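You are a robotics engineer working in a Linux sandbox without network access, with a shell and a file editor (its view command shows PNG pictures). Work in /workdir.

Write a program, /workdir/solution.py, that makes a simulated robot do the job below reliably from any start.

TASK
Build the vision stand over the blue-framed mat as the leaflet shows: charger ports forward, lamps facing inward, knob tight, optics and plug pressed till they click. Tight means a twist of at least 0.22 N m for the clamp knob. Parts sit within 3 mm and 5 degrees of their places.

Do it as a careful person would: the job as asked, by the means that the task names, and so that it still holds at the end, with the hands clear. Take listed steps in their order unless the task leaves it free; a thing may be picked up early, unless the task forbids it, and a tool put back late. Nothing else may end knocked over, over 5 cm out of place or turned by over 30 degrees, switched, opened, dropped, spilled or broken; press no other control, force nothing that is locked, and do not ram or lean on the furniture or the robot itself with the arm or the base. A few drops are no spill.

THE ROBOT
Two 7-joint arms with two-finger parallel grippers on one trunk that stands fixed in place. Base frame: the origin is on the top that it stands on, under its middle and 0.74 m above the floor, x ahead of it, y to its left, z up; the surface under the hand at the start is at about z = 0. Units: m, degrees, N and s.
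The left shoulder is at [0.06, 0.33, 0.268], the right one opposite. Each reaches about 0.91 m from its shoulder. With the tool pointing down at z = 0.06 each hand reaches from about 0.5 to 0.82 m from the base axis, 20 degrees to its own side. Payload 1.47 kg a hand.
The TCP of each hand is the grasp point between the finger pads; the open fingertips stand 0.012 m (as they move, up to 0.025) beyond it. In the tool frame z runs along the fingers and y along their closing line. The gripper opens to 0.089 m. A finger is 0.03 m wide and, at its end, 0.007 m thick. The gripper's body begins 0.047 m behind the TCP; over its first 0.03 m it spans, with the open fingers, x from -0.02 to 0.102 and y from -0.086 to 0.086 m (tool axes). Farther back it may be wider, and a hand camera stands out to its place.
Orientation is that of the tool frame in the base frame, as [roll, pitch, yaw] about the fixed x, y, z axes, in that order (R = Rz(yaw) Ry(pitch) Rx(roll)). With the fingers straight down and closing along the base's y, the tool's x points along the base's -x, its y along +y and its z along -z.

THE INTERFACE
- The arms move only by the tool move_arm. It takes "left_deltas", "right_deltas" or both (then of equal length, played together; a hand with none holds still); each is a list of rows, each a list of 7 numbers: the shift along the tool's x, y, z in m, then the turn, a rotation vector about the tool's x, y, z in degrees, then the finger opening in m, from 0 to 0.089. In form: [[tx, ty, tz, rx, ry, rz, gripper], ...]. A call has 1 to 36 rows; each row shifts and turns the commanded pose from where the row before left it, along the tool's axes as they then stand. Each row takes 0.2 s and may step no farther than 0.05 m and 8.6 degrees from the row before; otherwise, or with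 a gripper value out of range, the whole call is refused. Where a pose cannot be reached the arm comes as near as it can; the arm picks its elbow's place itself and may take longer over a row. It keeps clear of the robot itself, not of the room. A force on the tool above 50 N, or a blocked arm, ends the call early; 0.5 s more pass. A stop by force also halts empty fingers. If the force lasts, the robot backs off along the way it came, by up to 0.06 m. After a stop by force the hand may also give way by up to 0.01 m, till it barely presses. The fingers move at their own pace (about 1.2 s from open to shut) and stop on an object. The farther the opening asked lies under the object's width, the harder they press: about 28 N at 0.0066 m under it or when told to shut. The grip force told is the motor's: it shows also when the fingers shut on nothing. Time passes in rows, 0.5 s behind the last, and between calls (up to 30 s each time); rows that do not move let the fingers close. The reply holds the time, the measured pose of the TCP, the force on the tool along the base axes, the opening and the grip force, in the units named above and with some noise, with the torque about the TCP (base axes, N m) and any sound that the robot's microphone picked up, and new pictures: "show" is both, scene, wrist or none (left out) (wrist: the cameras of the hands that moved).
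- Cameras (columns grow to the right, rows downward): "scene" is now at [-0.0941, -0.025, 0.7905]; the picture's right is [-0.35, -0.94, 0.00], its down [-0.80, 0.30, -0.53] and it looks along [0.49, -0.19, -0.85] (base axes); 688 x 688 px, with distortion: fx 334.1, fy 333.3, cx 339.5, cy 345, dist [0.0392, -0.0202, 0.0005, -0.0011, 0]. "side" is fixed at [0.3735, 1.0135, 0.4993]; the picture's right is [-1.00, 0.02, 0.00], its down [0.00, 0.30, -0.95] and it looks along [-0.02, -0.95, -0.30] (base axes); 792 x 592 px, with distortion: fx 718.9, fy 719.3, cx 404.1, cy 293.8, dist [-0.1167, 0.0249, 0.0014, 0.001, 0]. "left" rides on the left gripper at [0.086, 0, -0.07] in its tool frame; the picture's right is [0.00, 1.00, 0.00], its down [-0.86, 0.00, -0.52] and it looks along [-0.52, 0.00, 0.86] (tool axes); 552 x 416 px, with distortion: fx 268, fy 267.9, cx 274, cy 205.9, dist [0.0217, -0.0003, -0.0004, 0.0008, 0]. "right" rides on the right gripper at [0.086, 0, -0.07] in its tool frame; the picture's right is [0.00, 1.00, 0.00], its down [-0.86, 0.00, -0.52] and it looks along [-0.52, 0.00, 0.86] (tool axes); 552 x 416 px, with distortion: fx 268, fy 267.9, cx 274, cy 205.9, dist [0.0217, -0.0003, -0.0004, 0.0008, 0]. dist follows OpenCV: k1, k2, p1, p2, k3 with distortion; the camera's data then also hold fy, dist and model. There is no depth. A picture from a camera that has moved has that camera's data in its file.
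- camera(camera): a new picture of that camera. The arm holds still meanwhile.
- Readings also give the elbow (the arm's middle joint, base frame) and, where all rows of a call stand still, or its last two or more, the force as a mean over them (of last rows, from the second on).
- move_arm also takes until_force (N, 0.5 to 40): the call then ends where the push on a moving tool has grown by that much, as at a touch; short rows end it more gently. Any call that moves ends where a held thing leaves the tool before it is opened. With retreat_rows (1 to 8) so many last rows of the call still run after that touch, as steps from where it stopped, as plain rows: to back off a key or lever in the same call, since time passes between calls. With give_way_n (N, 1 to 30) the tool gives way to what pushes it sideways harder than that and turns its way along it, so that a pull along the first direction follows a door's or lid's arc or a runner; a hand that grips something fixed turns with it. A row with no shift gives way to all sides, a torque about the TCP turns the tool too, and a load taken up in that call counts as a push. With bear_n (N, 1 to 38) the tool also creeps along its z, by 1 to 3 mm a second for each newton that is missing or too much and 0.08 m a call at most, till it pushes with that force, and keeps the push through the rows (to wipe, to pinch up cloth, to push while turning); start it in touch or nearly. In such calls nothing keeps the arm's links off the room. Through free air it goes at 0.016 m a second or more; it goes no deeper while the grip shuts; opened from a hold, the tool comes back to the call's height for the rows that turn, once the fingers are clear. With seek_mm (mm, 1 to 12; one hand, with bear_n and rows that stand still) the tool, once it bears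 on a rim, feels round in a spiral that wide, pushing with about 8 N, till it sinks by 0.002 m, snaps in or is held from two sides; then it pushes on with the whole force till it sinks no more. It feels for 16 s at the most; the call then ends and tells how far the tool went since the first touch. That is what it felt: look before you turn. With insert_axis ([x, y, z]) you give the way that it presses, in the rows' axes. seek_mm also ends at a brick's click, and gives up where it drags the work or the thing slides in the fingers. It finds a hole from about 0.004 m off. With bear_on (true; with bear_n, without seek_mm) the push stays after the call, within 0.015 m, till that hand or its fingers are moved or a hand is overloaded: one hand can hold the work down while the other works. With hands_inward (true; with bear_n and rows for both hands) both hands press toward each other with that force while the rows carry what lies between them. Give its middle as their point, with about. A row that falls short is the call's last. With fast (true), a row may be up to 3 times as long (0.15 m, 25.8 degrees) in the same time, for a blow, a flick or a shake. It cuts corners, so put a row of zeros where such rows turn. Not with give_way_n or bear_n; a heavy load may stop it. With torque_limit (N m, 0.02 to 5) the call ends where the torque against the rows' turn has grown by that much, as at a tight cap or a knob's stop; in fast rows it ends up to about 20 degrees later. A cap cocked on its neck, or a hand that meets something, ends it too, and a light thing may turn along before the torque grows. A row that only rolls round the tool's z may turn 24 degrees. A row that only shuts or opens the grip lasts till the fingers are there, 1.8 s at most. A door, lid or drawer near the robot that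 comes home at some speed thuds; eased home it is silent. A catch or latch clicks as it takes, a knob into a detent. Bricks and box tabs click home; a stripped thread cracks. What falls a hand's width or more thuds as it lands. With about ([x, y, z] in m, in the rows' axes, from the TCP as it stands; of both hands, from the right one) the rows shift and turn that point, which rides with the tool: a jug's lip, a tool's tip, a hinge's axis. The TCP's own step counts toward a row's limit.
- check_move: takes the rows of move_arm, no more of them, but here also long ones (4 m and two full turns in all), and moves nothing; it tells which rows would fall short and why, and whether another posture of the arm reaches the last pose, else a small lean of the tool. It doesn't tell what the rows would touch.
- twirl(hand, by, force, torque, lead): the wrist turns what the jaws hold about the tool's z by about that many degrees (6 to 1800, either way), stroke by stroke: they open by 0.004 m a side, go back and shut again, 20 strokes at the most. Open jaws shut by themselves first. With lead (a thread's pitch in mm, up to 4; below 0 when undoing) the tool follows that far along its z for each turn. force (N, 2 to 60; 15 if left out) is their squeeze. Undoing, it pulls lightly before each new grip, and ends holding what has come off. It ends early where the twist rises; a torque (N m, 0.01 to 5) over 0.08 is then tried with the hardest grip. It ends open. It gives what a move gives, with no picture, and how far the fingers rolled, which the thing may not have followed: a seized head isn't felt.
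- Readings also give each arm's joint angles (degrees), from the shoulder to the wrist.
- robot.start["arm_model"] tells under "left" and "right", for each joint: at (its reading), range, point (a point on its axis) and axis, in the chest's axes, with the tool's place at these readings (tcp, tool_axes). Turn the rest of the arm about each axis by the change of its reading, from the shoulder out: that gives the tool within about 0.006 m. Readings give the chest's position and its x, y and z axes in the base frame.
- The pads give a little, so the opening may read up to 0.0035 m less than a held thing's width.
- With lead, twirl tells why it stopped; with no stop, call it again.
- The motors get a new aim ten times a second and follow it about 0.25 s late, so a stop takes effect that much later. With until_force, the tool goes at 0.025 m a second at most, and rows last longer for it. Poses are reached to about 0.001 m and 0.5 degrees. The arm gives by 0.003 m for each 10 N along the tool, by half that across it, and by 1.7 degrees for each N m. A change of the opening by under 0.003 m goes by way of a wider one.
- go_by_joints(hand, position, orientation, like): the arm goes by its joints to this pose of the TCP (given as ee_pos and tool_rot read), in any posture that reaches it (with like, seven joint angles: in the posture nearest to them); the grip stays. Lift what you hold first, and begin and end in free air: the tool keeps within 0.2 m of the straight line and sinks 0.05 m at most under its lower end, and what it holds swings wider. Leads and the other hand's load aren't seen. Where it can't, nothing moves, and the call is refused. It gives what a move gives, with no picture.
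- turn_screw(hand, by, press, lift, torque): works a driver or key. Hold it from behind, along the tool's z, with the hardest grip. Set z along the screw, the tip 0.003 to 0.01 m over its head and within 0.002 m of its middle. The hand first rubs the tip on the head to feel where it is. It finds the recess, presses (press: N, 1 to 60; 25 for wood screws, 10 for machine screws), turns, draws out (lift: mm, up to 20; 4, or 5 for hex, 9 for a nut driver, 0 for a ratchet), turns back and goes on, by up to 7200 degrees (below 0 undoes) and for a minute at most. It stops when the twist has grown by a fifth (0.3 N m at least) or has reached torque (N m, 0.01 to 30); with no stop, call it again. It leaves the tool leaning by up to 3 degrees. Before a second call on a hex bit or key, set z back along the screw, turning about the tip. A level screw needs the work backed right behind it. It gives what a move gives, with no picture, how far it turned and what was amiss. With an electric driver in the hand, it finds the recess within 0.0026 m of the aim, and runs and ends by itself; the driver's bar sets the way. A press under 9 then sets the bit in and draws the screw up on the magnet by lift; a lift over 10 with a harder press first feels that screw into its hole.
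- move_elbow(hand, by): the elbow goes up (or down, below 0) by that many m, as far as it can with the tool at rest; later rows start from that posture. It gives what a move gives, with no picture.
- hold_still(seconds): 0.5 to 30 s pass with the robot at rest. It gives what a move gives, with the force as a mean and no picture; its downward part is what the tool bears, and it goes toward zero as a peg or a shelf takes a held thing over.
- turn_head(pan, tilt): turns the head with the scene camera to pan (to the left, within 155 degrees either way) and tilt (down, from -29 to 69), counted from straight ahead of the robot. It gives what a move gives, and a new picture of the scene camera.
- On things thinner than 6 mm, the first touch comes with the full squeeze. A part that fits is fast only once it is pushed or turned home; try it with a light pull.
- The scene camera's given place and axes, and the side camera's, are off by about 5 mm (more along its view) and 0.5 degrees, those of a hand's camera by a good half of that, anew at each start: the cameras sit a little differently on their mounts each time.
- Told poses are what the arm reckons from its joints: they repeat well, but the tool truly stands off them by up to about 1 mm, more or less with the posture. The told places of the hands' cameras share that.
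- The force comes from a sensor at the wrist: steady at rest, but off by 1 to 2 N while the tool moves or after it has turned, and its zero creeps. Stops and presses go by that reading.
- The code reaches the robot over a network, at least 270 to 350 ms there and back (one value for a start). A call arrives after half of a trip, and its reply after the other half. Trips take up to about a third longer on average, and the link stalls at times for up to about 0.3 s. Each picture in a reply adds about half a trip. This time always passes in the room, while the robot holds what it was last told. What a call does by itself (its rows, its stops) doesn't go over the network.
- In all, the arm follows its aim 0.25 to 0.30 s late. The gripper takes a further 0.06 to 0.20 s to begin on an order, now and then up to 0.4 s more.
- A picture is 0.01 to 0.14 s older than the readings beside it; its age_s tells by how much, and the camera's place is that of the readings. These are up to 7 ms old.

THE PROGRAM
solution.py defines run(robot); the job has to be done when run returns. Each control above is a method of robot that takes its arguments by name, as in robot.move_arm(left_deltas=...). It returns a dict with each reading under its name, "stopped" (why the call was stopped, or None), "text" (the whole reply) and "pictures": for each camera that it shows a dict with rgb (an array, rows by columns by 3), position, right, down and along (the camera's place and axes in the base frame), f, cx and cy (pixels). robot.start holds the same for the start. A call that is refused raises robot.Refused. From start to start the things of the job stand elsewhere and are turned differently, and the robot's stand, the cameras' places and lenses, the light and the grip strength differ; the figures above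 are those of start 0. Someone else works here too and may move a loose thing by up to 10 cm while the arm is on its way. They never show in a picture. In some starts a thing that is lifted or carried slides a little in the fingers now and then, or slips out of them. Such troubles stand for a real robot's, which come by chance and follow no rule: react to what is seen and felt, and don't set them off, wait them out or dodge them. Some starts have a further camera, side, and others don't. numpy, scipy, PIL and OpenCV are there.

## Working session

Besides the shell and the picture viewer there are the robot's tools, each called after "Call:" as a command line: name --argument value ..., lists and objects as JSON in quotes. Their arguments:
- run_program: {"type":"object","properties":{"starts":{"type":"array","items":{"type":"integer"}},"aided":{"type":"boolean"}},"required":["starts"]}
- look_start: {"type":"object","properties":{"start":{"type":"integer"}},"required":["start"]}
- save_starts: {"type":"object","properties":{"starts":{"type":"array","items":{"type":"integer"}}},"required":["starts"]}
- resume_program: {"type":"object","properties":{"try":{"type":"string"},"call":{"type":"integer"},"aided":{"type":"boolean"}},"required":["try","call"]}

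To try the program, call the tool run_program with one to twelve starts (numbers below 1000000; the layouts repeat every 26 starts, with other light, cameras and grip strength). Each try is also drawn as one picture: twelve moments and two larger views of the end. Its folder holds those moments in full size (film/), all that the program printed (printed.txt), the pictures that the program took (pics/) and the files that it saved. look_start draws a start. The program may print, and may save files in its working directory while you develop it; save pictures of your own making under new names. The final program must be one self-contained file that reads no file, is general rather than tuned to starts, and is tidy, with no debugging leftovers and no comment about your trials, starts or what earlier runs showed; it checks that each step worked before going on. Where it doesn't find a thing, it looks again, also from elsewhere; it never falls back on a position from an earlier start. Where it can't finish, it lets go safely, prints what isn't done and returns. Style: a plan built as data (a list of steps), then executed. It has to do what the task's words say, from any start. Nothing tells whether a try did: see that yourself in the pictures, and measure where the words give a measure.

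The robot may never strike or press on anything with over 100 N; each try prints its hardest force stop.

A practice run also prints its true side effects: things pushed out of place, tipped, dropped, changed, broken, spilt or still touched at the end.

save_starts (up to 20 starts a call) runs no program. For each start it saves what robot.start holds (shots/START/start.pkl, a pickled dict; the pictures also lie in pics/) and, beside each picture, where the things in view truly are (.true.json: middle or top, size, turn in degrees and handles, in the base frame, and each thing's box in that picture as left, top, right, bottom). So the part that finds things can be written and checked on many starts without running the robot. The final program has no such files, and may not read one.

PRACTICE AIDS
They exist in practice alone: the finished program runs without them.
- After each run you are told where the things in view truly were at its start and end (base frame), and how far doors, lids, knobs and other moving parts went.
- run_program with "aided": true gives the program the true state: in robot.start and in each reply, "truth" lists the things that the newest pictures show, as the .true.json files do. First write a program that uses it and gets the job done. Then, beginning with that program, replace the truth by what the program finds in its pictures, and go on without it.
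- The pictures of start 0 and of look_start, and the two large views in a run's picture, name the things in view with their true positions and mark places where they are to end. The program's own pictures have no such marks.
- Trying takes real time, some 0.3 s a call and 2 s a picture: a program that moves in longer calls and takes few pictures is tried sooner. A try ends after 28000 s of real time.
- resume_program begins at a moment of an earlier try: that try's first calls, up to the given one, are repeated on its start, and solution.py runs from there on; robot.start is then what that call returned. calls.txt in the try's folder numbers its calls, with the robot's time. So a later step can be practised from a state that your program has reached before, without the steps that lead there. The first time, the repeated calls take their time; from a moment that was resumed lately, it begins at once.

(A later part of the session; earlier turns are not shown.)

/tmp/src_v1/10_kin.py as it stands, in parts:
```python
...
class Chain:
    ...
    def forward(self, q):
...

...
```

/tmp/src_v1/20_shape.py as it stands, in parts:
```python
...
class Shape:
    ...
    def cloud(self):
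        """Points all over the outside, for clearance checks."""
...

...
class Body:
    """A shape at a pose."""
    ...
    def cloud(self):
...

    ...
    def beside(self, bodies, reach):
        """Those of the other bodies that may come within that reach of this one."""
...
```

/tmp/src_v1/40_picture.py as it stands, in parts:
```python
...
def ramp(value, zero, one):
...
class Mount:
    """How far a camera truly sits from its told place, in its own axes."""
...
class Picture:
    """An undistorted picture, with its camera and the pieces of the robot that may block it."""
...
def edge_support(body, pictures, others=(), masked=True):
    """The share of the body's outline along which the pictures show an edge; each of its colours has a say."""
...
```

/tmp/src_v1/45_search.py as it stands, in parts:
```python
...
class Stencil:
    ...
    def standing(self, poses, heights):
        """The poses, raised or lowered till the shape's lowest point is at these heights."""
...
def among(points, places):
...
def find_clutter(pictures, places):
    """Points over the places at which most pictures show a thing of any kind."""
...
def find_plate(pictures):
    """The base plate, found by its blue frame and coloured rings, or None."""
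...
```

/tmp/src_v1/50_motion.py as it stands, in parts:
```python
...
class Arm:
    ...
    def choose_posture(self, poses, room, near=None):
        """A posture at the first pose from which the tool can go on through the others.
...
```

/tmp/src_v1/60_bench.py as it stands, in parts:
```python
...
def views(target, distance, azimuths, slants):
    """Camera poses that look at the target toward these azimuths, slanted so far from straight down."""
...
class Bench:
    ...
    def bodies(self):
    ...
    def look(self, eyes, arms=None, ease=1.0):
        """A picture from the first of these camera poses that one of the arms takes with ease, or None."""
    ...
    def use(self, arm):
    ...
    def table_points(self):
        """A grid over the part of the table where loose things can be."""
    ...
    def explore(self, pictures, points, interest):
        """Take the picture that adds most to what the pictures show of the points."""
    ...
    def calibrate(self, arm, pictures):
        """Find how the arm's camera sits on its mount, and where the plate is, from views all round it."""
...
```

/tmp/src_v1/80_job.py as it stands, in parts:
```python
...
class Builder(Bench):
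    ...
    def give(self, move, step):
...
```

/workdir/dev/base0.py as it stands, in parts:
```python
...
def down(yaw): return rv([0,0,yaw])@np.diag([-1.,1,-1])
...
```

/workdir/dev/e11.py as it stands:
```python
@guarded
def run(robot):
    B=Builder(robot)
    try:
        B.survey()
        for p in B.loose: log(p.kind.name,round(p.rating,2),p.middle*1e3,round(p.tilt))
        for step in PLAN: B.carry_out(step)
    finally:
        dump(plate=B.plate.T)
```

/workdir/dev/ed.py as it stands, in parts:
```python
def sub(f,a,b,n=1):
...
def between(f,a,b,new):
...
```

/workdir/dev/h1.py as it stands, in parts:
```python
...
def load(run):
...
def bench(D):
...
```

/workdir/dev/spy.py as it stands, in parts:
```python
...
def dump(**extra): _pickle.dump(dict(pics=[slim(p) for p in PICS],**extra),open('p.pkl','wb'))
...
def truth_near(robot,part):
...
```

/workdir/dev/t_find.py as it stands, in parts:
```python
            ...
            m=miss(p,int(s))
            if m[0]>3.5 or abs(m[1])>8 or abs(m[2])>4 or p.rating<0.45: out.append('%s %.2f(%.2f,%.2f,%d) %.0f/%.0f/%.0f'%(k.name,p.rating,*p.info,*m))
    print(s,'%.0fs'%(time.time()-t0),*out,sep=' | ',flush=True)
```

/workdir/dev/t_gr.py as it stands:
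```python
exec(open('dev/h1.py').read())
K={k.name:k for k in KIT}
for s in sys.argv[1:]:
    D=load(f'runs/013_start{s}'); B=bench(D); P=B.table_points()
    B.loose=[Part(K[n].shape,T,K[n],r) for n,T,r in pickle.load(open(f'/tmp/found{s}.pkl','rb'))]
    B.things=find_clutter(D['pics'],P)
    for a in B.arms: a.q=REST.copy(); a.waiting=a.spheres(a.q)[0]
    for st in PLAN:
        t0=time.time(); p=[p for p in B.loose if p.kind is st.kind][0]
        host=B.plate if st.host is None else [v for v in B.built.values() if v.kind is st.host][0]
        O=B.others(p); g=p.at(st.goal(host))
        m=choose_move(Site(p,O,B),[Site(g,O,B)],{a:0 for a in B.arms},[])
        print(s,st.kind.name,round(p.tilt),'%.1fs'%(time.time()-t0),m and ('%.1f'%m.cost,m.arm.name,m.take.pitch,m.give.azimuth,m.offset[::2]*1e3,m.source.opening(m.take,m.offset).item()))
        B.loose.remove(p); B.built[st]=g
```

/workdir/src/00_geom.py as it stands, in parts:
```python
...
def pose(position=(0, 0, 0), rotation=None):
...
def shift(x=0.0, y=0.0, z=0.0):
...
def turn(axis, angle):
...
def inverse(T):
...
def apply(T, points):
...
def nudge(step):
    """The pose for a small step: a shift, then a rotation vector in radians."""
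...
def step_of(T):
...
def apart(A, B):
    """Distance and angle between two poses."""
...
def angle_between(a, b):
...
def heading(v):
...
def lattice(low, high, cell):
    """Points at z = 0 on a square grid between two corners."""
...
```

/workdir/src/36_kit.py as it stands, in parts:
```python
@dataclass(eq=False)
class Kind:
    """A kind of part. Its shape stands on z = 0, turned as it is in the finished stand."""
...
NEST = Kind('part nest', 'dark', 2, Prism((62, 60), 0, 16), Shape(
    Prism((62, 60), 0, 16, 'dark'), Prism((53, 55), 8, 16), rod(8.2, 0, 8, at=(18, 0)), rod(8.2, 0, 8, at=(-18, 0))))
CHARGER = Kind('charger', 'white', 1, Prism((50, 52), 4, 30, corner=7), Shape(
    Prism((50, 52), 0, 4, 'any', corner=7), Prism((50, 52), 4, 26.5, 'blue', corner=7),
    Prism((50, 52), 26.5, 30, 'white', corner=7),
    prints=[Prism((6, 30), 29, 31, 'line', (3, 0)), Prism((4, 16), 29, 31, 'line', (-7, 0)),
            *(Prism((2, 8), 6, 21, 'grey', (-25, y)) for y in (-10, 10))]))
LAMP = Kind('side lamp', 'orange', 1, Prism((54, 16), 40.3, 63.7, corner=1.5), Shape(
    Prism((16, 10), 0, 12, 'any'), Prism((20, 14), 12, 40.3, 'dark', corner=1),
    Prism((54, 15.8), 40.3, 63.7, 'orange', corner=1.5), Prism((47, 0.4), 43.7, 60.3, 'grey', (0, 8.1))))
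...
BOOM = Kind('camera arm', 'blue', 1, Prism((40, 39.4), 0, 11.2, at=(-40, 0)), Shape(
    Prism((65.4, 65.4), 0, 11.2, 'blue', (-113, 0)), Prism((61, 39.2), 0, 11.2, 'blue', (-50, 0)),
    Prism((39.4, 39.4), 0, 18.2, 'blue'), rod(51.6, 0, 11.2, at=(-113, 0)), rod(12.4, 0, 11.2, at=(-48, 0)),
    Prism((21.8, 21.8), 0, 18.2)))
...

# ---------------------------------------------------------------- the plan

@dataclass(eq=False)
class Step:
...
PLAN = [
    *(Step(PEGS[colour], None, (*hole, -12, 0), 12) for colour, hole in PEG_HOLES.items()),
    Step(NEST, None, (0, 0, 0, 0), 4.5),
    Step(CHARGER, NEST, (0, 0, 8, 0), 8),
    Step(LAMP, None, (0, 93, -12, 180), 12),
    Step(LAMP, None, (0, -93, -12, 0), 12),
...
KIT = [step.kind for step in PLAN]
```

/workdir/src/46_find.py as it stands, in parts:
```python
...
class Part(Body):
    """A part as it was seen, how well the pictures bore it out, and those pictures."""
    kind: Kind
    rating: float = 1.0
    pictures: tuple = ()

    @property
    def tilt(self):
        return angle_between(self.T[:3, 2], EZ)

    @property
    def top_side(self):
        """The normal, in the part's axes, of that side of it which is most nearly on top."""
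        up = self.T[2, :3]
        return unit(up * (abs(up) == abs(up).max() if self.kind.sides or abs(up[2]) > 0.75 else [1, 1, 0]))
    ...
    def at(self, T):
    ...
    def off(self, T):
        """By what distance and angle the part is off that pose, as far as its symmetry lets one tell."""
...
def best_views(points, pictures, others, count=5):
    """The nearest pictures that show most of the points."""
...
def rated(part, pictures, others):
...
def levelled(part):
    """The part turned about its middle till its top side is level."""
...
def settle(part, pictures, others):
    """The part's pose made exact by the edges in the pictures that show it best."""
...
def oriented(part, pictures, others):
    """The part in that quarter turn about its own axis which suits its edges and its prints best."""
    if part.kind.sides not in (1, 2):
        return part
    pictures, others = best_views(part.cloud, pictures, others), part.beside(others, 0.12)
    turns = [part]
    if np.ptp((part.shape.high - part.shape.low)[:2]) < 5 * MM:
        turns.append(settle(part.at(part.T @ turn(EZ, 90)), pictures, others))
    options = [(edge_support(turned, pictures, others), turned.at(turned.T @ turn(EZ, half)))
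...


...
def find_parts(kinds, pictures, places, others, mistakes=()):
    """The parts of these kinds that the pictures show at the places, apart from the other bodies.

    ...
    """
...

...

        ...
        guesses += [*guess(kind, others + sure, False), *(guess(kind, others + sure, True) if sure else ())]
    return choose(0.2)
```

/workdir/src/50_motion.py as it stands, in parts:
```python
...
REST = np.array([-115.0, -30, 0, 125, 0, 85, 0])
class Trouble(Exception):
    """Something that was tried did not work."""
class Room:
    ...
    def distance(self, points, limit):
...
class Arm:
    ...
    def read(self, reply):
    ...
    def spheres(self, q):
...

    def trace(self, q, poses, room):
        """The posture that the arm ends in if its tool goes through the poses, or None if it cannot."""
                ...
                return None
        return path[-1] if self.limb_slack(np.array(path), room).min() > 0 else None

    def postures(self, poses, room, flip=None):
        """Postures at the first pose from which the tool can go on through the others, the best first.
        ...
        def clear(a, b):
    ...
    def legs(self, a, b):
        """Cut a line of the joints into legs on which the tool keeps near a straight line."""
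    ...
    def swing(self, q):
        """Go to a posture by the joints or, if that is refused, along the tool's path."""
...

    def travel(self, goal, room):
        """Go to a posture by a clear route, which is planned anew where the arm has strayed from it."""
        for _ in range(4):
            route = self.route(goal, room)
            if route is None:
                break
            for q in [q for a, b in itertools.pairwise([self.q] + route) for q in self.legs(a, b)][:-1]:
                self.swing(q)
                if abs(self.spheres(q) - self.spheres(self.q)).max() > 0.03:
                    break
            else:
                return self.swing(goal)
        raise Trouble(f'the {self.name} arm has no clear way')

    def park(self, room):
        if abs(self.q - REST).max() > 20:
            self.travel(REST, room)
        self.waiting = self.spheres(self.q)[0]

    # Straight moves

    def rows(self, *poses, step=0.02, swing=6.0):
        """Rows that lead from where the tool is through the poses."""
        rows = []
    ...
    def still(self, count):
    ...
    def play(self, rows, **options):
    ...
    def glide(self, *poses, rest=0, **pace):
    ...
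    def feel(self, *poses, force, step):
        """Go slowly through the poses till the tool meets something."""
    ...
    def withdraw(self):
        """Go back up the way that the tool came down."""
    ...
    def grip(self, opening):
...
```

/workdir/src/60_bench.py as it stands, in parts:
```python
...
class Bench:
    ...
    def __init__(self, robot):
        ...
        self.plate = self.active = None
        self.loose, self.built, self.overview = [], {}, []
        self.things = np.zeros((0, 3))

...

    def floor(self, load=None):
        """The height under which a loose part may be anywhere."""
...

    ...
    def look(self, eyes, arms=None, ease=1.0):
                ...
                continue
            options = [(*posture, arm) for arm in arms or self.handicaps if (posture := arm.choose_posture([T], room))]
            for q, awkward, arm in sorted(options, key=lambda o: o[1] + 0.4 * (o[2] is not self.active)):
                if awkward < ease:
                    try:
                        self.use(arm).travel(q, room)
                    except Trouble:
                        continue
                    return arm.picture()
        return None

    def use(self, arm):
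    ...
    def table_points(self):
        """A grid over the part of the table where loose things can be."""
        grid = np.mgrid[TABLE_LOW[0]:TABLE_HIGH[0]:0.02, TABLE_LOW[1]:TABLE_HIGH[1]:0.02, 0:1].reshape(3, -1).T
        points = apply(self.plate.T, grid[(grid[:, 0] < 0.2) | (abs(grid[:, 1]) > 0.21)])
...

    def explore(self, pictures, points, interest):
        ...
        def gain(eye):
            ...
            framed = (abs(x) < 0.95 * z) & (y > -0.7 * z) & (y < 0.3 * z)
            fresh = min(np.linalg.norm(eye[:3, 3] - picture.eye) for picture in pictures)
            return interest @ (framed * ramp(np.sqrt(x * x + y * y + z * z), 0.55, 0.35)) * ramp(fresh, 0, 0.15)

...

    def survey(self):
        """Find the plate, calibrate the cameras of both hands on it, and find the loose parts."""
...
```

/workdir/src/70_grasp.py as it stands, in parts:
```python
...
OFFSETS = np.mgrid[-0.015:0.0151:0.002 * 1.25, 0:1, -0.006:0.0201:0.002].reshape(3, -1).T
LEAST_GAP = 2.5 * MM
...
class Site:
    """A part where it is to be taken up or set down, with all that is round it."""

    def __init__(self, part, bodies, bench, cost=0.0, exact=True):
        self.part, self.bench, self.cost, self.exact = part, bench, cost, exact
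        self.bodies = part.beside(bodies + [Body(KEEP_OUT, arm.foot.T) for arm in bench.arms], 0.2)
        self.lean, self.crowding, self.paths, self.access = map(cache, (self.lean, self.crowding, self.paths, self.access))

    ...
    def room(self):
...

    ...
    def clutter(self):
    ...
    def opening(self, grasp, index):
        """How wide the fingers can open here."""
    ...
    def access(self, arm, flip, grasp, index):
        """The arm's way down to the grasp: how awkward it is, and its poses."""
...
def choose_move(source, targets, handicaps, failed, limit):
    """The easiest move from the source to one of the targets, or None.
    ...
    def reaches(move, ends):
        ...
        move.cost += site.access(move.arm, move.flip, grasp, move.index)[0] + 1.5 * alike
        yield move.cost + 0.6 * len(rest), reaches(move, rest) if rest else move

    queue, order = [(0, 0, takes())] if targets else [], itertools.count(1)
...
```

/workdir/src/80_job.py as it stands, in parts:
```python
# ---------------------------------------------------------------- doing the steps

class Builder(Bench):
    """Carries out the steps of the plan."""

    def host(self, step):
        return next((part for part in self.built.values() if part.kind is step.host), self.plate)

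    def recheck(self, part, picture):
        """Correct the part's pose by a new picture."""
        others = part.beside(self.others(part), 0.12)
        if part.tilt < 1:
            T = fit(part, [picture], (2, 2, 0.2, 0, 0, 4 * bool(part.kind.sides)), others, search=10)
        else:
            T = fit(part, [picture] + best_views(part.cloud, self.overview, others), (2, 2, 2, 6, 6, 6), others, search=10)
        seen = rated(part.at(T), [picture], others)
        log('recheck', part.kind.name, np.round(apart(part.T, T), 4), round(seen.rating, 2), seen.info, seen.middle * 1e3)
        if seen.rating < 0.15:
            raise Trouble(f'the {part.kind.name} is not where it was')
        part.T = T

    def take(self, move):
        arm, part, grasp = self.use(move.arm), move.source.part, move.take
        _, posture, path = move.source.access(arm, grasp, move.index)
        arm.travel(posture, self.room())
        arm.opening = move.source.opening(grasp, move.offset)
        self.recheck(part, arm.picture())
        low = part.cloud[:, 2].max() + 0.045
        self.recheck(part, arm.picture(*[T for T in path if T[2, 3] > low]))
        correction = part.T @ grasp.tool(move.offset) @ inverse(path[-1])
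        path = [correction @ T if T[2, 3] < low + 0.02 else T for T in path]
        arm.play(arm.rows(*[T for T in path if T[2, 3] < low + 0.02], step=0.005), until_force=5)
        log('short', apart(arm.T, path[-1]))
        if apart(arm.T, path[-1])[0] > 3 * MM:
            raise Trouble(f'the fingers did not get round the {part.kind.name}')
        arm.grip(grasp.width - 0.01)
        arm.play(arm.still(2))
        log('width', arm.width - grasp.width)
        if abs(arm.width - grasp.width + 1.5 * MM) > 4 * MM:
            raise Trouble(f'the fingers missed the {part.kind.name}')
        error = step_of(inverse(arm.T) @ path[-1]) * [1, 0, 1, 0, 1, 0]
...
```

```bash
cd /workdir && python3 - <<'E'
exec(open('dev/ed.py').read())
f='src/50_motion.py'
sub(f,'''    def trace(self, q, poses, room):''','''    def trace(self, q, poses, room, leeway=0.0):''')
sub(f,'''room).min() > 0 else None''','''room).min() > -leeway else None''')
between(f,'    def travel','    # Straight moves','''    def travel(self, goal, room):
        """Go to a posture by a clear route, which is planned anew where the arm has strayed from it.

        Tells whether the tool got there.
        """
        for _ in range(4):
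            route = self.route(goal, room)
            if route is None:
                break
            for q in [q for a, b in itertools.pairwise([self.q] + route) for q in self.legs(a, b)]:
                self.swing(q)
                if abs(self.spheres(q) - self.spheres(self.q)).max() > 0.03:
                    break
            if np.all(np.less(apart(self.T, self.chain.forward(goal)), (0.012, 4))):
                return True
        return False

    def park(self, room):
        if abs(self.q - REST).max() > 20:
            self.travel(REST, room)
        self.waiting = self.spheres(self.q)[0]

''')

f='src/60_bench.py'
sub(f,'''        self.loose, self.built, self.overview = [], {}, []
''','''        self.loose, self.built, self.mistakes, self.last_seen, self.handicaps = [], {}, [], {}, {}
''')
sub(f,'''    def floor(self''','''    def missing(self):
        """The kinds of the parts that are neither built in nor known to lie somewhere."""
        return list((Counter(KIT) - Counter(part.kind for part in [*self.loose, *self.built.values()])).elements())

    def forget(self, part):
        self.things = self.clutter()
        self.last_seen[part.kind] = part.middle
        self.loose.remove(part)

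    def floor(self''')
sub(f,'''            options = [(*posture, arm) for arm in arms or self.handicaps if (posture := arm.choose_posture([T], room))]
''','''            options = [(*posture, arm) for arm in arms or self.handicaps
                       for posture in itertools.islice(arm.postures([T], room), 1)]
''')
sub(f,'''                if awkward < ease:
                    try:
                        self.use(arm).travel(q, room)
                    except Trouble:
                        continue
                    return arm.picture()
        return None
''','''                if awkward < ease and self.use(arm).travel(q, room):
                    if arm.opening < OPEN:
                        arm.grip(OPEN)
                    return arm.picture()
        return None

    def circle(self, point, distance, azimuth=0.0):
        """Pictures of a point from all round it, as far as the arms can get there."""
        return [picture for side in (45, 135, 225, 315) if (picture := self.look(
            views(point, distance, azimuth + side + np.array([0, -25, 25]), (30, 18, 6)), ease=1.5))]
''')
sub(f,'''fresh = min(np.linalg.norm(eye[:3, 3] - picture.eye) for picture in pictures)''','''fresh = min([1] + [np.linalg.norm(eye[:3, 3] - picture.eye) for picture in pictures])''')
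sub(f,'''grid = np.mgrid[TABLE_LOW[0]:TABLE_HIGH[0]:0.02, TABLE_LOW[1]:TABLE_HIGH[1]:0.02, 0:1].reshape(3, -1).T''','''grid = lattice(TABLE_LOW, TABLE_HIGH, 0.02)''')
between(f,'    def survey','','''    def search(self, places, pictures, count):
        """Bring up to date what is known to be at the places, from these pictures and more, up to the count."""
        x, y, _ = apply(inverse(self.plate.T), places).T
        interest = 0.05 + ramp(y, 0.48, 0.36) * ramp(x, -0.4, -0.3)
        while len(pictures) < count and (picture := self.explore(pictures, places, interest)):
            pictures = pictures + [picture]
        for part in [part for part in self.loose if among(part.middle[None], places)[0]]:
            others = self.others(part)
            if len(best_views(part.cloud, pictures, others)) > 1 and settle(part, pictures, others).rating < SURE:
                self.forget(part)
        self.things = np.r_[self.things[~among(self.things, places)], find_clutter(pictures, places)]
        found = find_parts(self.missing(), pictures, places, self.bodies(), self.mistakes)
        log('found', len(pictures), [(p.kind.name, round(p.rating, 2), np.round(p.middle * 1e3), round(p.tilt)) for p in found])
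        self.loose += found

    def search_round(self, point, reach):
        places = self.table_points()
        places = places[np.linalg.norm((places - point)[:, :2], axis=1) < reach]
        if len(places):
            self.search(places, self.circle(point * [1, 1, 0], 0.33), 4)

    def study(self, part):
        """The part as it is seen from close by and from all round."""
        others = self.others(part)
        pictures = self.circle(part.middle, self.floor() + 0.16, heading(part.T[:, 0]))
        pictures += part.pictures[:max(3 - len(pictures), 0)]
        options = [settle(part, pictures, others)]
        if options[0].rating < 0.55 or part.tilt > 1:
            options += find_parts([part.kind], pictures, part.cloud, others, self.mistakes)
        seen = oriented(max(options, key=lambda option: option.rating), pictures, others)
        log('study', part.kind.name, len(pictures), [round(o.rating, 2) for o in options], np.round(seen.off(part.T), 4), round(seen.tilt), seen.middle * 1e3, truth_near(self.robot, seen))
        return replace(seen, studied=True)

    def locate(self, kind):
        """A loose part of that kind. If none is known for sure, it is sought where it was, then everywhere."""
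        searches = [lambda: self.search_round(self.last_seen.get(kind, self.plate.middle), 0.16),
                    lambda: self.search(self.table_points(), [], 11)]
        while True:
            part = max((part for part in self.loose if part.kind is kind), key=lambda part: part.rating, default=None)
            if part and not part.studied and (part.rating < 0.5 or part.tilt > 1 or kind in TWO_FACED):
                seen = self.study(part)
                self.forget(part)
                (self.loose if seen.rating > LEAST_RATING else self.mistakes).append(seen)
            elif part and (part.rating > SURE or not searches):
                return part
            elif searches:
                searches.pop(0)()
            else:
                raise Trouble(f'the {kind.name} is not to be found')

    def survey(self):
        """Find the plate, calibrate the cameras of both hands on it, and find the loose parts."""
        self.plate = find_plate([Picture(self.robot.start['pictures'][name], Mount()) for name in ('scene', 'left', 'right')])
        overview = []
        for arm in self.arms:
            middle = self.plate.T[:3, 3]
            azimuths = heading(middle - self.use(arm).chain.shoulder) + np.array([0, -20, 20, -40, 40])
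            pictures = [self.look(views(middle, 0.32, azimuths + aside, (slant, slant + 10, slant - 10)), [arm])
                        for aside, slant in ((-80, 25), (0, 42), (80, 25), (170, 15))]
            pictures = [picture for picture in pictures if picture]
            if len(pictures) >= 3:
                misfit = self.calibrate(arm, pictures)
                log('calibrated', arm.name, len(pictures), misfit, step_of(arm.mount.error) * 1e3)
                overview += pictures
                self.handicaps[arm] = 0.0
        self.search(self.table_points(), overview, len(overview) + 10)


''')
f='src/46_find.py'
sub(f,'''@dataclass(eq=False)
class Part''','''LEAST_RATING, SURE = 0.2, 0.33


@dataclass(eq=False)
class Part''')
sub(f,'''    pictures: tuple = ()
''','''    pictures: tuple = ()
    studied: bool = False
''')
sub(f,'return choose(0.2)','return choose(LEAST_RATING)')
sub(f,'if part.kind.sides not in (1, 2):','if part.kind not in TWO_FACED:')
sub('src/36_kit.py','''

# ---------------------------------------------------------------- the plan''','''# The kinds whose outline does not tell which way round they are.
TWO_FACED = NEST, CHARGER, LAMP


# ---------------------------------------------------------------- the plan''')

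f='src/70_grasp.py'
sub(f,'''    def __init__(self, part, bodies, bench, cost=0.0, exact=True):
        self.part, self.bench, self.cost, self.exact = part, bench, cost, exact
''','''    exact, onward = True, 0.0

    def __init__(self, part, bodies, bench, cost=0.0):
        self.part, self.bench, self.cost = part, bench, cost
''')
sub(f,'''all that is round it."""

    exact''','''all that is round it."""
    exact''')
sub(f,'''@dataclass
class Move''','''class Seat(Site):
    """A part's place in the stand. With a lift, it is let go that far above it, once it has found the way in."""

    def __init__(self, step, part, bench, lift):
        cost = (1 if step.finish == 'rest' else 3) + lift / (2 * step.depth * MM) if lift else 0
        super().__init__(part.at(shift(z=lift) @ step.goal(bench.host(step))), bench.others(part), bench, cost)
        self.step, self.lift = step, lift


class Spare(Site):
    """A free place on the table, from which a part can be taken to one of its seats with another grasp."""

    def __init__(self, part, T, bench, seats):
        moved = part.at(T)
        super().__init__(moved, bench.others(part), bench, 4 + moved.tilt / 30)
        self.seats, self.exact = seats, angle_between(moved.top_side, part.top_side) > 1

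    @cached_property
    def onward(self):
        """How much harder than allowed for it is to go on from here."""
        move = choose_move(self, self.seats, self.bench.handicaps, [], 10)
        return max((move.cost if move else 8 + self.cost) + 2 - self.cost, 0) if self.seats else 0


def spares(part, bench, seats=()):
    """Sites at the roomiest places on the table, for the part as it lies or turned toward upright."""
    places = bench.table_points()
    taken = np.vstack([body.cloud for body in bench.bodies()] + [bench.clutter()])
    x, y, _ = apply(inverse(bench.plate.T), places).T
    reaches = np.array([np.linalg.norm(places - arm.foot.T[:3, 3], axis=1) for arm in bench.handicaps])
    merit = (ramp(cKDTree(taken[:, :2]).query(places[:, :2])[0] - part.shape.radius, 0.01, 0.06)
             * ramp(x, -0.34, -0.26) * ramp(y, -0.3, -0.22) * ramp(y, 0.42, 0.34)
             * np.sum(ramp(reaches, 0.2, 0.32) * ramp(reaches, 0.7, 0.6), 0) ** 0.5)
    sideways = [turn(EY, 90) @ turn(EZ, roll) for roll in range(0, 360 // (part.kind.sides or 4), 90)]
    attitudes = [pose(rotation=levelled(part).T[:3, :3])] + [pose()] * (part.tilt > 40) + sideways * (part.tilt > 130)
    sites = []
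    while merit.max() > 0 and len(sites) < 3:
        place = places[merit.argmax()]
        merit = merit * (np.linalg.norm(places - place, axis=1) > 0.12)
        poses = [pose(place) @ turn(EZ, yaw) @ T @ pose(-part.shape.middle) for T in attitudes
                 for yaw in range(0, 360 if part.kind.sides or abs(T[2, 2]) < 0.9 else 1, 45)]
        sites.append([Spare(part, T, bench, seats) for T in stencil_of(part.shape).standing(np.array(poses), 0)])
    return sum(sites, [])


@dataclass
class Move''')
sub(f,'''        yield move.cost + 0.6 * len(rest), reaches(move, rest) if rest else move
''','''        yield move.cost + 0.6 * len(rest), reaches(move, rest) if rest else sequel(move)

    def sequel(move):
        move.cost += move.target.onward
        yield move.cost, move
''')
sub('src/46_find.py','return angle_between(self.T[:3, 2], EZ)','return float(angle_between(self.T[:3, 2], EZ))')
sub('src/60_bench.py','''    def missing(self''','''    def host(self, step):
        return next((part for part in self.built.values() if part.kind is step.host), self.plate)

    def missing(self''')
open('src/80_job.py','w').write('''# ---------------------------------------------------------------- doing the steps

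ATTEMPTS = 9
LOOK_HEIGHT = 22 * MM
HOME = 2.5 * MM
KNOB_TORQUE, KNOB_LEAD, KNOB_TRAVEL = 0.35, 1.25, 7.3 * MM


class Rethink(Trouble):
    """A part is not quite as the move was planned for."""


class Builder(Bench):
    """Carries out the steps of the plan."""

    def choose(self, step, failed):
        """The next move toward doing the step: with its own part, or with one that is in the way."""
        def move_of(part, targets):
            if not part.kind.sides and part.tilt > 1:
                part.T = part.T @ turn(EZ, heading(part.T[2]))
            source = Site(part, self.others(part), self)
            return choose_move(source, targets + spares(part, self, targets), self.handicaps, failed, 25)

        part = self.locate(step.kind)
        lifts = np.array([0, 0.5, 1]) * (step.depth - 5) * MM if step.depth >= 12 else [0]
        seats = [Seat(step, part, self, lift) for lift in lifts]
        shaft = np.vstack([seats[0].part.cloud + height * EZ for height in (0, 0.02, 0.04)])
        others = sorted(set(self.loose) - {part}, key=lambda other: other.distance(np.r_[part.cloud, shaft]).min())
        hindering = [other for other in others if other.distance(shaft).min() < 2 * MM]
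        if not hindering and (move := move_of(part, seats)):
            return move
        for other in hindering or others[:2]:
            if move := move_of(other, []):
                return move
        self.forget(part)
        self.mistakes.append(part)
        raise Trouble(f'there is no way to get hold of the {step.kind.name}')

    def approach(self, move, site, grasp):
        """Bring the tool to the top of its way down to the site."""
        arm, path = self.use(move.arm), site.access(move.arm, move.flip, grasp, move.index)[1]
        for posture, _ in itertools.islice(arm.postures(path, site.room, move.flip), 3) if path else ():
            if arm.travel(posture, self.room()) and arm.trace(arm.q, path, site.room, 8 * MM) is not None:
                arm.way_in = path
                return
        raise Trouble(f'the {arm.name} arm has no clear way')

    # Taking a part

    def recheck(self, part, picture):
        """Correct the part's pose by a new picture."""
        others = part.beside(self.others(part), 0.12)
        if not best_views(part.cloud, [picture], others):
            return
        pictures = (picture, *part.pictures)
        if part.level:
            T = fit(part, [picture], (2, 2, 0.2, 0, 0, 4 * (part.kind.sides or part.tilt > 1 > 0)), others, search=10)
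        else:
            T = fit(part, pictures[:4], (2, 2, 2, 6, 6, 6), others, search=10)
        seen = rated(part.at(T), [picture], others)
        log('recheck', part.kind.name, np.round(seen.off(part.T), 4), round(seen.rating, 2), seen.middle * 1e3, truth_near(self.robot, seen))
        if seen.rating < 0.15:
            self.forget(part)
            self.mistakes.append(part)
            raise Rethink(f'the {part.kind.name} is not where it was')
        seen = oriented(seen, pictures, others)
        changed = np.any(np.greater(seen.off(part.T), (5 * MM, 12)))
        part.T, part.pictures = seen.T, pictures
        if changed:
            raise Rethink(f'the {part.kind.name} lies otherwise than it seemed to')

    def take(self, move):
        """Close the fingers on the part, after looking at it twice on the way down."""
        arm, part, grasp, offset = move.arm, move.source.part, move.take, OFFSETS[move.index]
        self.approach(move, move.source, grasp)
        arm.opening = move.source.opening(grasp, move.index)
        self.recheck(part, arm.picture())
        low = max(part.cloud[:, 2].max() + 0.045, arm.way_in[-1][2, 3] + 0.03)
        self.recheck(part, arm.picture(*[T for T in arm.way_in if T[2, 3] > low]))
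        goal = part.T @ grasp.tool(offset)
        arm.feel(shift(z=0.02) @ goal, goal, force=5, step=5 * MM)
        log('short', np.round(apart(arm.T, goal), 4))
        if apart(arm.T, goal)[0] > 3 * MM:
            part.studied, part.rating = False, SURE
            raise Trouble(f'the fingers did not get round the {part.kind.name}')
        arm.grip(grasp.width - 0.01 if grasp.exact else 0)
        self.forget(part)
        log('width', round((arm.width - grasp.width) * 1e3, 1))
        if not arm.holding or (grasp.exact and abs(arm.width - grasp.width + MM) > 3 * MM):
            raise Trouble(f'the fingers missed the {part.kind.name}')
        error = step_of(inverse(arm.T) @ goal) * [1, 0, 1, 0, 1, 0]
        arm.load = replace(part, T=nudge(error) @ inverse(move.give.tool(offset)), pictures=())

    # Setting a part down

    def carry(self, move):
        """Lift the part and bring it over the move's target."""
        arm = move.arm
        arm.feel(goal := shift(z=0.015) @ arm.T, force=15, step=5 * MM)
        if apart(arm.T, goal)[0] > 5 * MM:
            arm.load = None
            raise Trouble(f'the {move.take.kind.name} did not come up')
        arm.withdraw()
        self.approach(move, move.target, move.give)

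    def view_load(self, arm, height):
        """Take a picture that high over the end of the way down, and find in it how the load sits in the fingers."""
        def support(T):
            return edge_support(held.at(T), [picture], masked=False)

        def fitted(T, spread):
            return fit(held.at(T), [picture], spread, search=8, axes=arm.T[:3, :3], masked=False)

        above = shift(z=height) @ arm.way_in[-1]
        picture = arm.picture(*[T for T in arm.way_in if arm.T[2, 3] > T[2, 3] > above[2, 3]], above)
        if not arm.holding:
            raise Trouble(f'the {arm.load.kind.name} has slipped out of the fingers')
        held = arm.load.at(arm.T @ arm.load.T)
        firm = fitted(held.T, (1, 0.5, 0.5, 0.1, 2, 0.1))
        slid = max((fitted(arm.T @ shift(x, 0, z) @ arm.load.T, (3, 0.5, 3, 0.1, 6, 0.1))
                    for x in (-7 * MM, 0, 7 * MM) for z in (0, 8 * MM)), key=support)
        log('held', *[((held.at(T).middle - held.middle) @ arm.T[:3, :3] * 1e3, round(np.degrees(step_of(T @ inverse(held.T))[3:] @ arm.T[:3, 1]), 1), round(support(T), 2)) for T in (firm, slid)], truth_in_hand(self.robot, held, arm), note(picture, 'give', held))
        arm.load.T = inverse(arm.T) @ (slid if support(slid) > support(firm) + 0.1 else firm)
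        return picture

    def let_go(self, move):
        """Open the fingers, and tell where the part is left."""
        arm = move.arm
        part, arm.load = arm.load.at(arm.T @ arm.load.T), None
        arm.grip(max(move.target.opening(move.give, move.index), arm.width + 4 * MM))
        return part

    def set_down(self, move):
        """Set the part down loose at the move's target."""
        arm, goal = move.arm, move.target.part.T
        if move.give.exact:
            self.view_load(arm, LOOK_HEIGHT + 0.01)
        tool = goal @ inverse(arm.load.T)
        arm.glide(*[T for T in arm.way_in[:-2] if T[2, 3] < arm.T[2, 3]], shift(z=0.02) @ tool, rest=2)
        arm.feel(shift(z=-3 * MM) @ tool, force=2.5, step=1.5 * MM)
        self.loose.append(replace(self.let_go(move), T=goal, rating=SURE, studied=False))
        arm.withdraw()

    # Building a part in

    def aim(self, arm, step):
        """Find the host and the load in one picture, and bring the load just over its way in."""
        picture = self.view_load(arm, step.depth * MM + LOOK_HEIGHT)
        host = self.host(step)
        others = host.beside(self.others(host), 0.1) + [arm.load.at(arm.T @ arm.load.T)]
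        spin = 1 if step.host in (None, NEST, BOOM) else 0
        T = fit(host, [picture], (1.5, 1.5, 0.5, 0.05, 0.05, spin), others, search=8)
        log('host', step_of(inverse(step.goal(host)) @ step.goal(Body(host.shape, T))) * [1e3, 1e3, 1e3, 57, 57, 57], round(edge_support(Body(host.shape, T), [picture], others), 2))
        host.T = T
        seat = step.goal(host) @ inverse(arm.load.T)
        arm.glide(shift(z=(step.depth + 5) * MM) @ seat, step=0.01, rest=3)
        return seat

    @staticmethod
    def clicks(arm):
        """How many more catches were heard to take than to come undone."""
        return sum(('snap' in sound or 'click' in sound) - ('pop' in sound) for sound in arm.sounds)

    def lower(self, arm, step, seat, lift):
        """Lower the load into its seat, feeling for the way in. Tells whether it got there."""
        def short():
            log('short', (arm.T - seat)[:3, 3] * 1e3)
            return arm.T[2, 3] - seat[2, 3] - lift - KNOB_TRAVEL * (step.finish == 'screw')

        depth = lift or -4 * MM
        arm.feel(shift(z=min(arm.T[2, 3] - seat[2, 3], step.depth * MM + 4 * MM)) @ seat, shift(z=depth) @ seat,
                 force=4, step=1.5 * MM)
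        if short() > HOME and arm.holding and self.clicks(arm) < 1:
            arm.play(arm.still(5), bear_n=9, seek_mm=4, insert_axis=(-arm.T[2, :3]).tolist())
        for force in (8, 14, 22) if step.finish == 'click' and not lift else ():
            if short() < 2 * HOME and arm.holding and self.clicks(arm) < 1:
                arm.feel(shift(z=-0.016) @ arm.T, force=force, step=0.5 * MM)
        if not arm.holding:
            raise Trouble(f'the {step.kind.name} has slipped out of the fingers')
        return short() < HOME * (1 + (self.clicks(arm) > 0))

    def screw(self, arm):
        """Run the knob down its thread. Tells whether it came tight."""
        arm.play(arm.still(5), bear_n=6)
        for _ in range(5):
            reply = arm.read(self.robot.twirl(hand=arm.name, by=1800, force=20, torque=KNOB_TORQUE, lead=KNOB_LEAD))
            if reply['stopped']:
                return 'torque asked for' in reply['stopped']
        return False

    def build_in(self, move):
        """Bring the part home in its seat, let go of it and check that it sits there."""
        arm, step, lift = move.arm, move.target.step, move.target.lift
        arm.sounds.clear()
        seat = step.goal(self.host(step)) @ inverse(arm.load.T)
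        way = (arm.T - seat)[:3, 3]
        started = np.hypot(*way[:2]) < 3 * MM and way[2] < step.depth * MM and angle_between(arm.T[2, :3], seat[2, :3]) < 5
        started = started and (not step.kind.sides or apart(arm.T, seat)[1] < 6)
        if not (started and self.lower(arm, step, shift(z=-way[2]) @ arm.T, lift)):
            self.carry(move)
            if not any(self.lower(arm, step, self.aim(arm, step), lift) for _ in range(3)):
                raise Trouble(f'the {step.kind.name} does not go into its seat')
        if step.finish == 'screw':
            fast = self.screw(arm)
        else:
            fast = step.finish == 'rest' or any('snap' in sound or 'click' in sound for sound in arm.sounds)
        goal = step.goal(self.host(step))
        part = self.let_go(move).at(goal)
        picture = arm.picture(shift(z=0.045) @ arm.T)
        arm.withdraw()
        others = part.beside(self.bodies(), 0.1)
        seen = part.at(fit(part, [picture], (0.7, 0.7, 3, 0.3, 0.3, 2), others, search=10))
        log('seated', step_of(inverse(goal) @ seen.T) * [1e3, 1e3, 1e3, 57, 57, 57], round(edge_support(seen, [picture], others), 2), fast, part.middle * 1e3, truth_near(self.robot, part), note(picture, 'done', part))
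        if seen.off(goal)[0] > 3 * MM or edge_support(seen, [picture], others) < 0.45:
            seen = self.study(part)
        if fast and seen.rating > LEAST_RATING and np.all(np.less(seen.off(goal), (3 * MM, 5))):
            self.built[step] = part
            return
        self.last_seen[step.kind] = part.middle
        if seen.rating > LEAST_RATING:
            self.loose.append(seen)

    # The steps

    def recover(self, move):
        """After trouble, put back what the fingers still hold, and get them clear."""
        arm, source = move.arm, move.source
        if arm.load and arm.holding:
            T = source.part.T @ move.take.tool() @ inverse(move.give.tool())
            back = replace(move, target=Site(source.part.at(T), self.bodies(), self))
            with suppress(Trouble):
                self.carry(back)
                self.set_down(back)
        if arm.load:
            if arm.holding:
                arm.feel(shift(z=-arm.T[2, 3]) @ arm.T, force=3, step=5 * MM)
            self.last_seen[arm.load.kind], arm.load = arm.T[:3, 3], None
        if arm.opening < move.take.width:
            arm.grip(max(move.take.width, arm.width) + 2 * LEAST_GAP)
        arm.way_in = arm.way_in or [shift(z=self.floor() + 0.05 - arm.T[2, 3]) @ arm.T]
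        with suppress(Trouble):
            arm.withdraw()

    def carry_out(self, step):
        """Make moves till the step is done. Tells whether it is."""
        failed = []
        for _ in range(ATTEMPTS):
            move = None
            try:
                move = self.choose(step, failed)
                log('STEP', move.take.kind.name, round(move.cost, 1), move.arm.name, move.flip, type(move.take).__name__, move.take.pitch, move.give.azimuth, OFFSETS[move.index] * 1e3, type(move.target).__name__, getattr(move.target, 'lift', None), round(move.source.part.tilt), round(move.target.part.tilt))
                self.take(move)
                if isinstance(move.target, Seat):
                    self.build_in(move)
                else:
                    self.carry(move)
                    self.set_down(move)
            except Trouble as trouble:
                print(f'While fitting the {step.kind.name}: {trouble}.')
                log('TROUBLE', trouble)
                if move:
                    self.recover(move)
                    if not isinstance(trouble, Rethink):
                        failed.append((move.arm, move.source.part.T @ move.take.tool(OFFSETS[move.index])))
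            if step in self.built:
                return True
        return False


''')
sub('src/80_job.py','4 * (part.kind.sides or part.tilt > 1 > 0)','4 * (part.kind.sides > 0 or part.tilt > 1)')
open('dev/spy.py','a').write('''def truth_in_hand(robot,held,arm):
    t=truth_near(robot,held)
    return t and ('TRUE',np.round((np.array(t[1])-held.middle)@arm.T[:3,:3]*1e3,1),t[3])
def note(picture,tag,part):
    picture.tag=tag; picture.extra=[(part.kind.name,part.T)]; return ''
''')
open('dev/e12.py','w').write('''@guarded
def run(robot):
    B=Builder(robot)
    try:
        B.survey()
        for step in PLAN[:UPTO]:
            if not B.carry_out(step): print('NOT DONE',step.kind.name); break
        else: print('ALL DONE')
        B.active.park(B.room())
    finally:
        dump(plate=B.plate.T)
UPTO=17
''')
open('dev/t_gr.py','w').write('''exec(open('dev/h1.py').read())
K={k.name:k for k in KIT}
log=lambda *a:None
for s in sys.argv[2:]:
    D=load(f'runs/013_start{s}' if s!='2' else 'runs/012_start2'); B=bench(D); B.__class__=Builder; P=B.table_points()
    B.loose=[Part(K[n].shape,T,K[n],1,(),True) for n,T,r in pickle.load(open(f'/tmp/found{s}.pkl','rb'))]
    B.things=find_clutter(D['pics'],P); B.handicaps={a:0 for a in B.arms}
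    for a in B.arms: a.q=REST.copy(); a.waiting=a.spheres(a.q)[0]
    for st in PLAN[:int(sys.argv[1])]:
      for _ in range(4):
        t0=time.time()
        try: m=B.choose(st,[])
        except Trouble as e: print(s,e,'%.1fs'%(time.time()-t0)); m=None; break
        p=m.source.part
        if m.cost>3.5 or time.time()-t0>3: print(s,p.kind.name,round(p.tilt),'%.1fs'%(time.time()-t0),'%.1f'%m.cost,m.arm.name,m.flip,type(m.take).__name__,m.take.pitch,m.give.azimuth,OFFSETS[m.index][::2]*1e3,m.source.opening(m.take,m.index),type(m.target).__name__,getattr(m.target,'lift',None),round(m.target.part.tilt),flush=True)
        B.forget(p)
        if isinstance(m.target,Seat): break
        B.loose.append(m.target.part)
      B.built[st]=Part(st.kind.shape,st.goal(B.host(st)),st.kind)
''')
sub('dev/t_find.py',"(%.2f,%.2f,%d) ",' '); sub('dev/t_find.py',"*p.info,","")
E
export OMP_NUM_THREADS=1 OPENBLAS_NUM_THREADS=1; (python3 dev/t_find.py 0 1 2 4 5 6 > /tmp/a.txt 2>&1 & python3 dev/t_find.py 7 9 12 14 17 22 20 > /tmp/b.txt 2>&1; wait); cat /tmp/a.txt /tmp/b.txt
```

```text
0 | 74s
1 | 64s | black peg 0.38 0/-0/0 | yellow peg 0.45 0/0/0 | side lamp 0.59 1/0/-180
2 | 42s
4 | 56s | black peg 0.35 2/0/0 | yellow peg 0.44 2/0/0 | charger 0.42 1/0/0 | purple pin 0.41 0/0/0
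5 | 60s | green peg 0.38 2/0/0 | charger 0.44 2/0/2 | side lamp 0.42 2/0/-180 | purple pin 0.41 0/0/0 | radio plug 0.23 153/-94/0
6 | 67s | green peg 0.44 0/-0/0 | red peg 0.40 1/0/0 | side lamp 0.42 1/0/-179 | purple pin 0.39 0/0/0
7 | 80s | side lamp 0.39 2/12/0
9 | 43s | yellow peg 0.38 1/0/0 | charger 0.39 2/0/0 | side lamp 0.43 1/1/0
12 | 51s | part nest 0.70 1/0/90 | charger 0.43 2/0/-180
14 | 48s | black peg 0.43 2/0/0 | yellow peg 0.40 1/0/0 | green peg 0.40 2/-0/0 | charger 0.45 0/0/0
17 | 46s | black peg 0.41 2/-0/0 | part nest 0.60 2/0/-90
22 | 54s | purple pin 0.43 0/0/0
20 | 56s | green peg 0.44 2/0/0 | charger 0.41 1/0/1
```

```bash
cd /workdir && export OMP_NUM_THREADS=1 OPENBLAS_NUM_THREADS=1; (timeout 550 python3 dev/t_gr.py 17 0 1 2 4 5 6 > /tmp/a.txt 2>&1 & timeout 550 python3 dev/t_gr.py 17 7 9 12 14 17 22 20 > /tmp/b.txt 2>&1; wait); cat /tmp/a.txt /tmp/b.txt | sed 's/  */ /g'
```

```text
0 black peg 0 10.4s 4.1 left 0 Grasp -30 300 [-2.5 6. ] 0.03 Seat 0.007 0
0 yellow peg 0 7.1s 1.6 left 0 Grasp 0 45 [0. 4.] 0.03 Seat 0.0 0
0 red peg 89 16.6s 9.3 left 0 Grasp -30 300 [10. 0.] 0.03 Seat 0.007 0
0 part nest 0 4.1s 1.9 left 0 Grasp 15 90 [ 0. -2.] 0.072 Seat 0 0
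0 charger 0 3.8s 3.0 right 0 Grasp -15 90 [0. 0.] 0.064 Seat 0 0
0 side lamp 0 3.2s 1.3 left 0 Grasp -15 270 [ 0. 10.] 0.068 Seat 0.0 0
0 clamp collar 0 3.8s 3.3 left 0 Grasp 0 90 [0. 2.] 0.04 Seat 0.0 0
0 ring light 0 5.3s 1.8 right 0 Grasp 0 120 [0. 6.] 0.072 Seat 0.0 0
0 lens 0 14.0s 8.3 right 0 Grasp -45 300 [-12.5 2. ] 0.041 Seat 0.0 0
1 black peg 90 23.6s 13.7 right 0 Grasp 60 330 [-5. 0.] 0.023 Spare None 0
1 black peg 0 3.2s 2.0 right 0 Grasp 0 135 [0. 6.] 0.03 Seat 0.0 0
1 yellow peg 0 4.2s 1.9 left 0 Grasp 0 45 [0. 4.] 0.03 Seat 0.0 0
1 green peg 0 10.1s 2.5 right 0 Grasp 0 135 [0. 6.] 0.03 Seat 0.0 0
1 charger 0 4.1s 4.7 left 0 Grasp -30 180 [ 0. -6.] 0.066 Seat 0 0
1 column 0 3.1s 1.4 left 0 Grasp 15 90 [ 0. 10.] 0.044 Seat 0.0 0
1 clamp collar 0 3.9s 3.4 left 0 Grasp 0 90 [0. 2.] 0.04 Seat 0.0 0
1 ring light 0 5.5s 2.3 left 0 Grasp 0 120 [0. 6.] 0.072 Seat 0.0 0
1 lens 0 3.1s 2.1 left 0 Grasp 0 285 [0. 6.] 0.05 Seat 0.0 0
1 camera 0 6.3s 2.1 left 0 Grasp -15 285 [0. 8.] 0.058 Seat 0 0
1 radio plug 0 6.9s 0.9 right 0 Grasp -15 285 [0. 8.] 0.028 Seat 0 0
2 black peg 0 50.7s 4.0 right 0 Grasp 15 45 [2.5 4. ] 0.03 Seat 0.0 0
2 yellow peg 90 42.4s 23.8 right 0 Grasp -110 180 [-5. 2.] 0.03 Spare None 90
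2 yellow peg 90 79.6s 18.8 left 0 Pinch 0 270 [0. 4.] 0.044 Spare None 90
2 yellow peg 90 94.4s 18.8 left 0 Pinch 0 0 [0. 4.] 0.044 Spare None 90
2 yellow peg 90 68.0s 18.8 left 0 Pinch 0 180 [0. 4.] 0.044 Spare None 90
2 green peg 0 7.3s 2.3 left 0 Grasp -15 240 [-5. 4.] 0.03 Seat 0.0 0
2 red peg 90 16.7s 21.1 left 0 Pinch 0 84 [-2.5 2. ] 0.021 Spare None 90
7 black peg 0 6.1s 1.7 left 0 Grasp 0 135 [0. 4.] 0.03 Seat 0.0 0
7 yellow peg 1 9.3s 1.0 left 0 Grasp 0 45 [0. 6.] 0.03 Seat 0.0 0
7 green peg 0 8.4s 1.5 left 0 Grasp 0 240 [-2.5 4. ] 0.03 Seat 0.0 0
7 red peg 0 16.0s 3.2 left 0 Grasp -15 45 [-2.5 4. ] 0.03 Seat 0.0 0
7 part nest 0 3.5s 3.9 left 0 Grasp -30 90 [ 0. -6.] 0.076 Seat 0 0
7 side lamp 90 17.5s 10.6 left 0 Grasp -90 90 [12.5 4. ] 0.068 Spare None 90
7 side lamp 90 3.0s 7.1 left 0 Grasp -30 90 [15. 6.] 0.064 Seat 0.0 0
7 clamp collar 0 3.9s 3.5 left 0 Grasp 0 90 [0. 2.] 0.04 Seat 0.0 0
7 ring light 0 20.3s 5.3 right 0 Grasp 30 300 [5. 8.] 0.072 Seat 0.0105 0
7 lens 0 3.2s 1.6 left 0 Grasp 0 120 [0. 6.] 0.05 Seat 0.0 0
7 camera 0 7.2s 2.0 left 0 Grasp 15 300 [0. 4.] 0.058 Seat 0 0
9 yellow peg 0 33.5s 8.6 left 0 Grasp -30 285 [-2.5 6. ] 0.03 Seat 0.007 0
9 green peg 0 8.1s 2.4 right 0 Grasp 0 135 [0. 6.] 0.03 Seat 0.0 0
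9 part nest 0 2.7s 6.3 right 0 Grasp 45 90 [ 7.5 -6. ] 0.076 Seat 0 0
9 side lamp 65 5.2s 10.0 right 0 Grasp 60 180 [ 0. 10.] 0.03 Seat 0.0 0
9 clamp collar 0 2.5s 3.7 left 0 Grasp 0 90 [0. 2.] 0.04 Seat 0.0 0
9 ring light 0 4.0s 2.1 left 0 Grasp 0 120 [0. 6.] 0.072 Seat 0.0 0
12 yellow peg 0 7.2s 2.0 left 0 Grasp -15 285 [-5. 4.] 0.03 Seat 0.0 0
12 charger 0 3.6s 3.9 right 0 Grasp -15 90 [0. 0.] 0.064 Seat 0 0
12 side lamp 72 1.7s 5.7 right 0 Grasp -45 90 [10. 0.] 0.068 Seat 0.0 0
12 clamp collar 0 3.4s 4.0 right 0 Grasp 0 90 [-2.5 2. ] 0.04 Seat 0.0 0
12 ring light 0 14.8s 3.0 left 0 Grasp 15 105 [0. 8.] 0.072 Seat 0.0105 0
14 black peg 90 23.3s 15.4 left 0 Pinch 0 90 [-2.5 2. ] 0.03 Spare None 90
14 black peg 90 9.1s 9.2 right 0 Grasp -30 150 [ 7.5 -4. ] 0.03 Seat 0.0 0
14 yellow peg 0 14.9s 3.5 left 0 Grasp -15 210 [0. 6.] 0.03 Seat 0.007 0
14 ring light 0 21.7s 6.2 right 0 Pinch 0 138 [ 0. 10.] 0.072 Spare None 0
14 camera 0 25.0s 6.7 left 0 Grasp -30 180 [-10. 0.] 0.058 Spare None 0
14 clamp knob 0 8.4s 4.2 left 0 Grasp 0 15 [0. 6.] 0.048 Spare None 0
14 charger 0 17.5s 8.6 right 0 Grasp -30 0 [0. 0.] 0.066 Spare None 0
14 charger 0 3.8s 4.4 right -1 Grasp 0 180 [0. 2.] 0.066 Seat 0 0
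14 clamp collar 0 3.6s 6.7 right 0 Grasp 15 315 [-5. -2.] 0.04 Seat 0.0 0
14 purple pin 0 7.6s 1.8 right 0 Grasp 0 165 [0. 4.] 0.031 Seat 0.0 0
14 lens 0 3.4s 1.3 right 0 Grasp 0 150 [0. 6.] 0.05 Seat 0.0 0
14 camera 0 8.2s 1.8 left 0 Grasp 15 135 [ 0. 10.] 0.058 Seat 0 0
17 black peg 90 16.6s 15.1 left 0 Pinch 0 270 [2.5 2. ] 0.035 Spare None 90
17 black peg 90 8.5s 9.0 left 0 Grasp -30 60 [10. 0.] 0.03 Seat 0.007 0
17 yellow peg 0 3.6s 2.1 left 0 Grasp 0 45 [0. 4.] 0.03 Seat 0.0 0
17 ring light 0 7.8s 2.6 left 0 Grasp -15 30 [0. 8.] 0.072 Seat 0.0105 0
17 lens 0 4.8s 2.4 right 0 Grasp 0 30 [0. 6.] 0.05 Seat 0.0 0
22 green peg 90 17.3s 16.3 left 0 Pinch 0 90 [2.5 4. ] 0.033 Spare None 90
22 green peg 90 6.7s 9.2 right 0 Grasp -30 150 [ 7.5 -4. ] 0.03 Seat 0.0 0
22 part nest 0 3.6s 6.2 right 0 Grasp 30 90 [ 0. -6.] 0.076 Seat 0 0
22 clamp collar 0 3.4s 3.7 right 0 Grasp 0 0 [0. 2.] 0.04 Seat 0.0 0
22 purple pin 0 3.2s 1.6 right 0 Grasp 0 315 [2.5 4. ] 0.031 Seat 0.0 0
22 ring light 0 11.0s 3.4 right 0 Grasp 15 315 [0. 8.] 0.072 Seat 0.0105 0
22 lens 0 8.4s 5.0 left 0 Grasp -15 315 [-5. 4.] 0.05 Seat 0.0 0
22 camera 0 7.4s 2.3 right 0 Grasp -15 135 [-2.5 -2. ] 0.058 Seat 0 0
22 radio plug 0 6.1s 1.3 left 0 Grasp 15 135 [0. 8.] 0.028 Seat 0 0
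```

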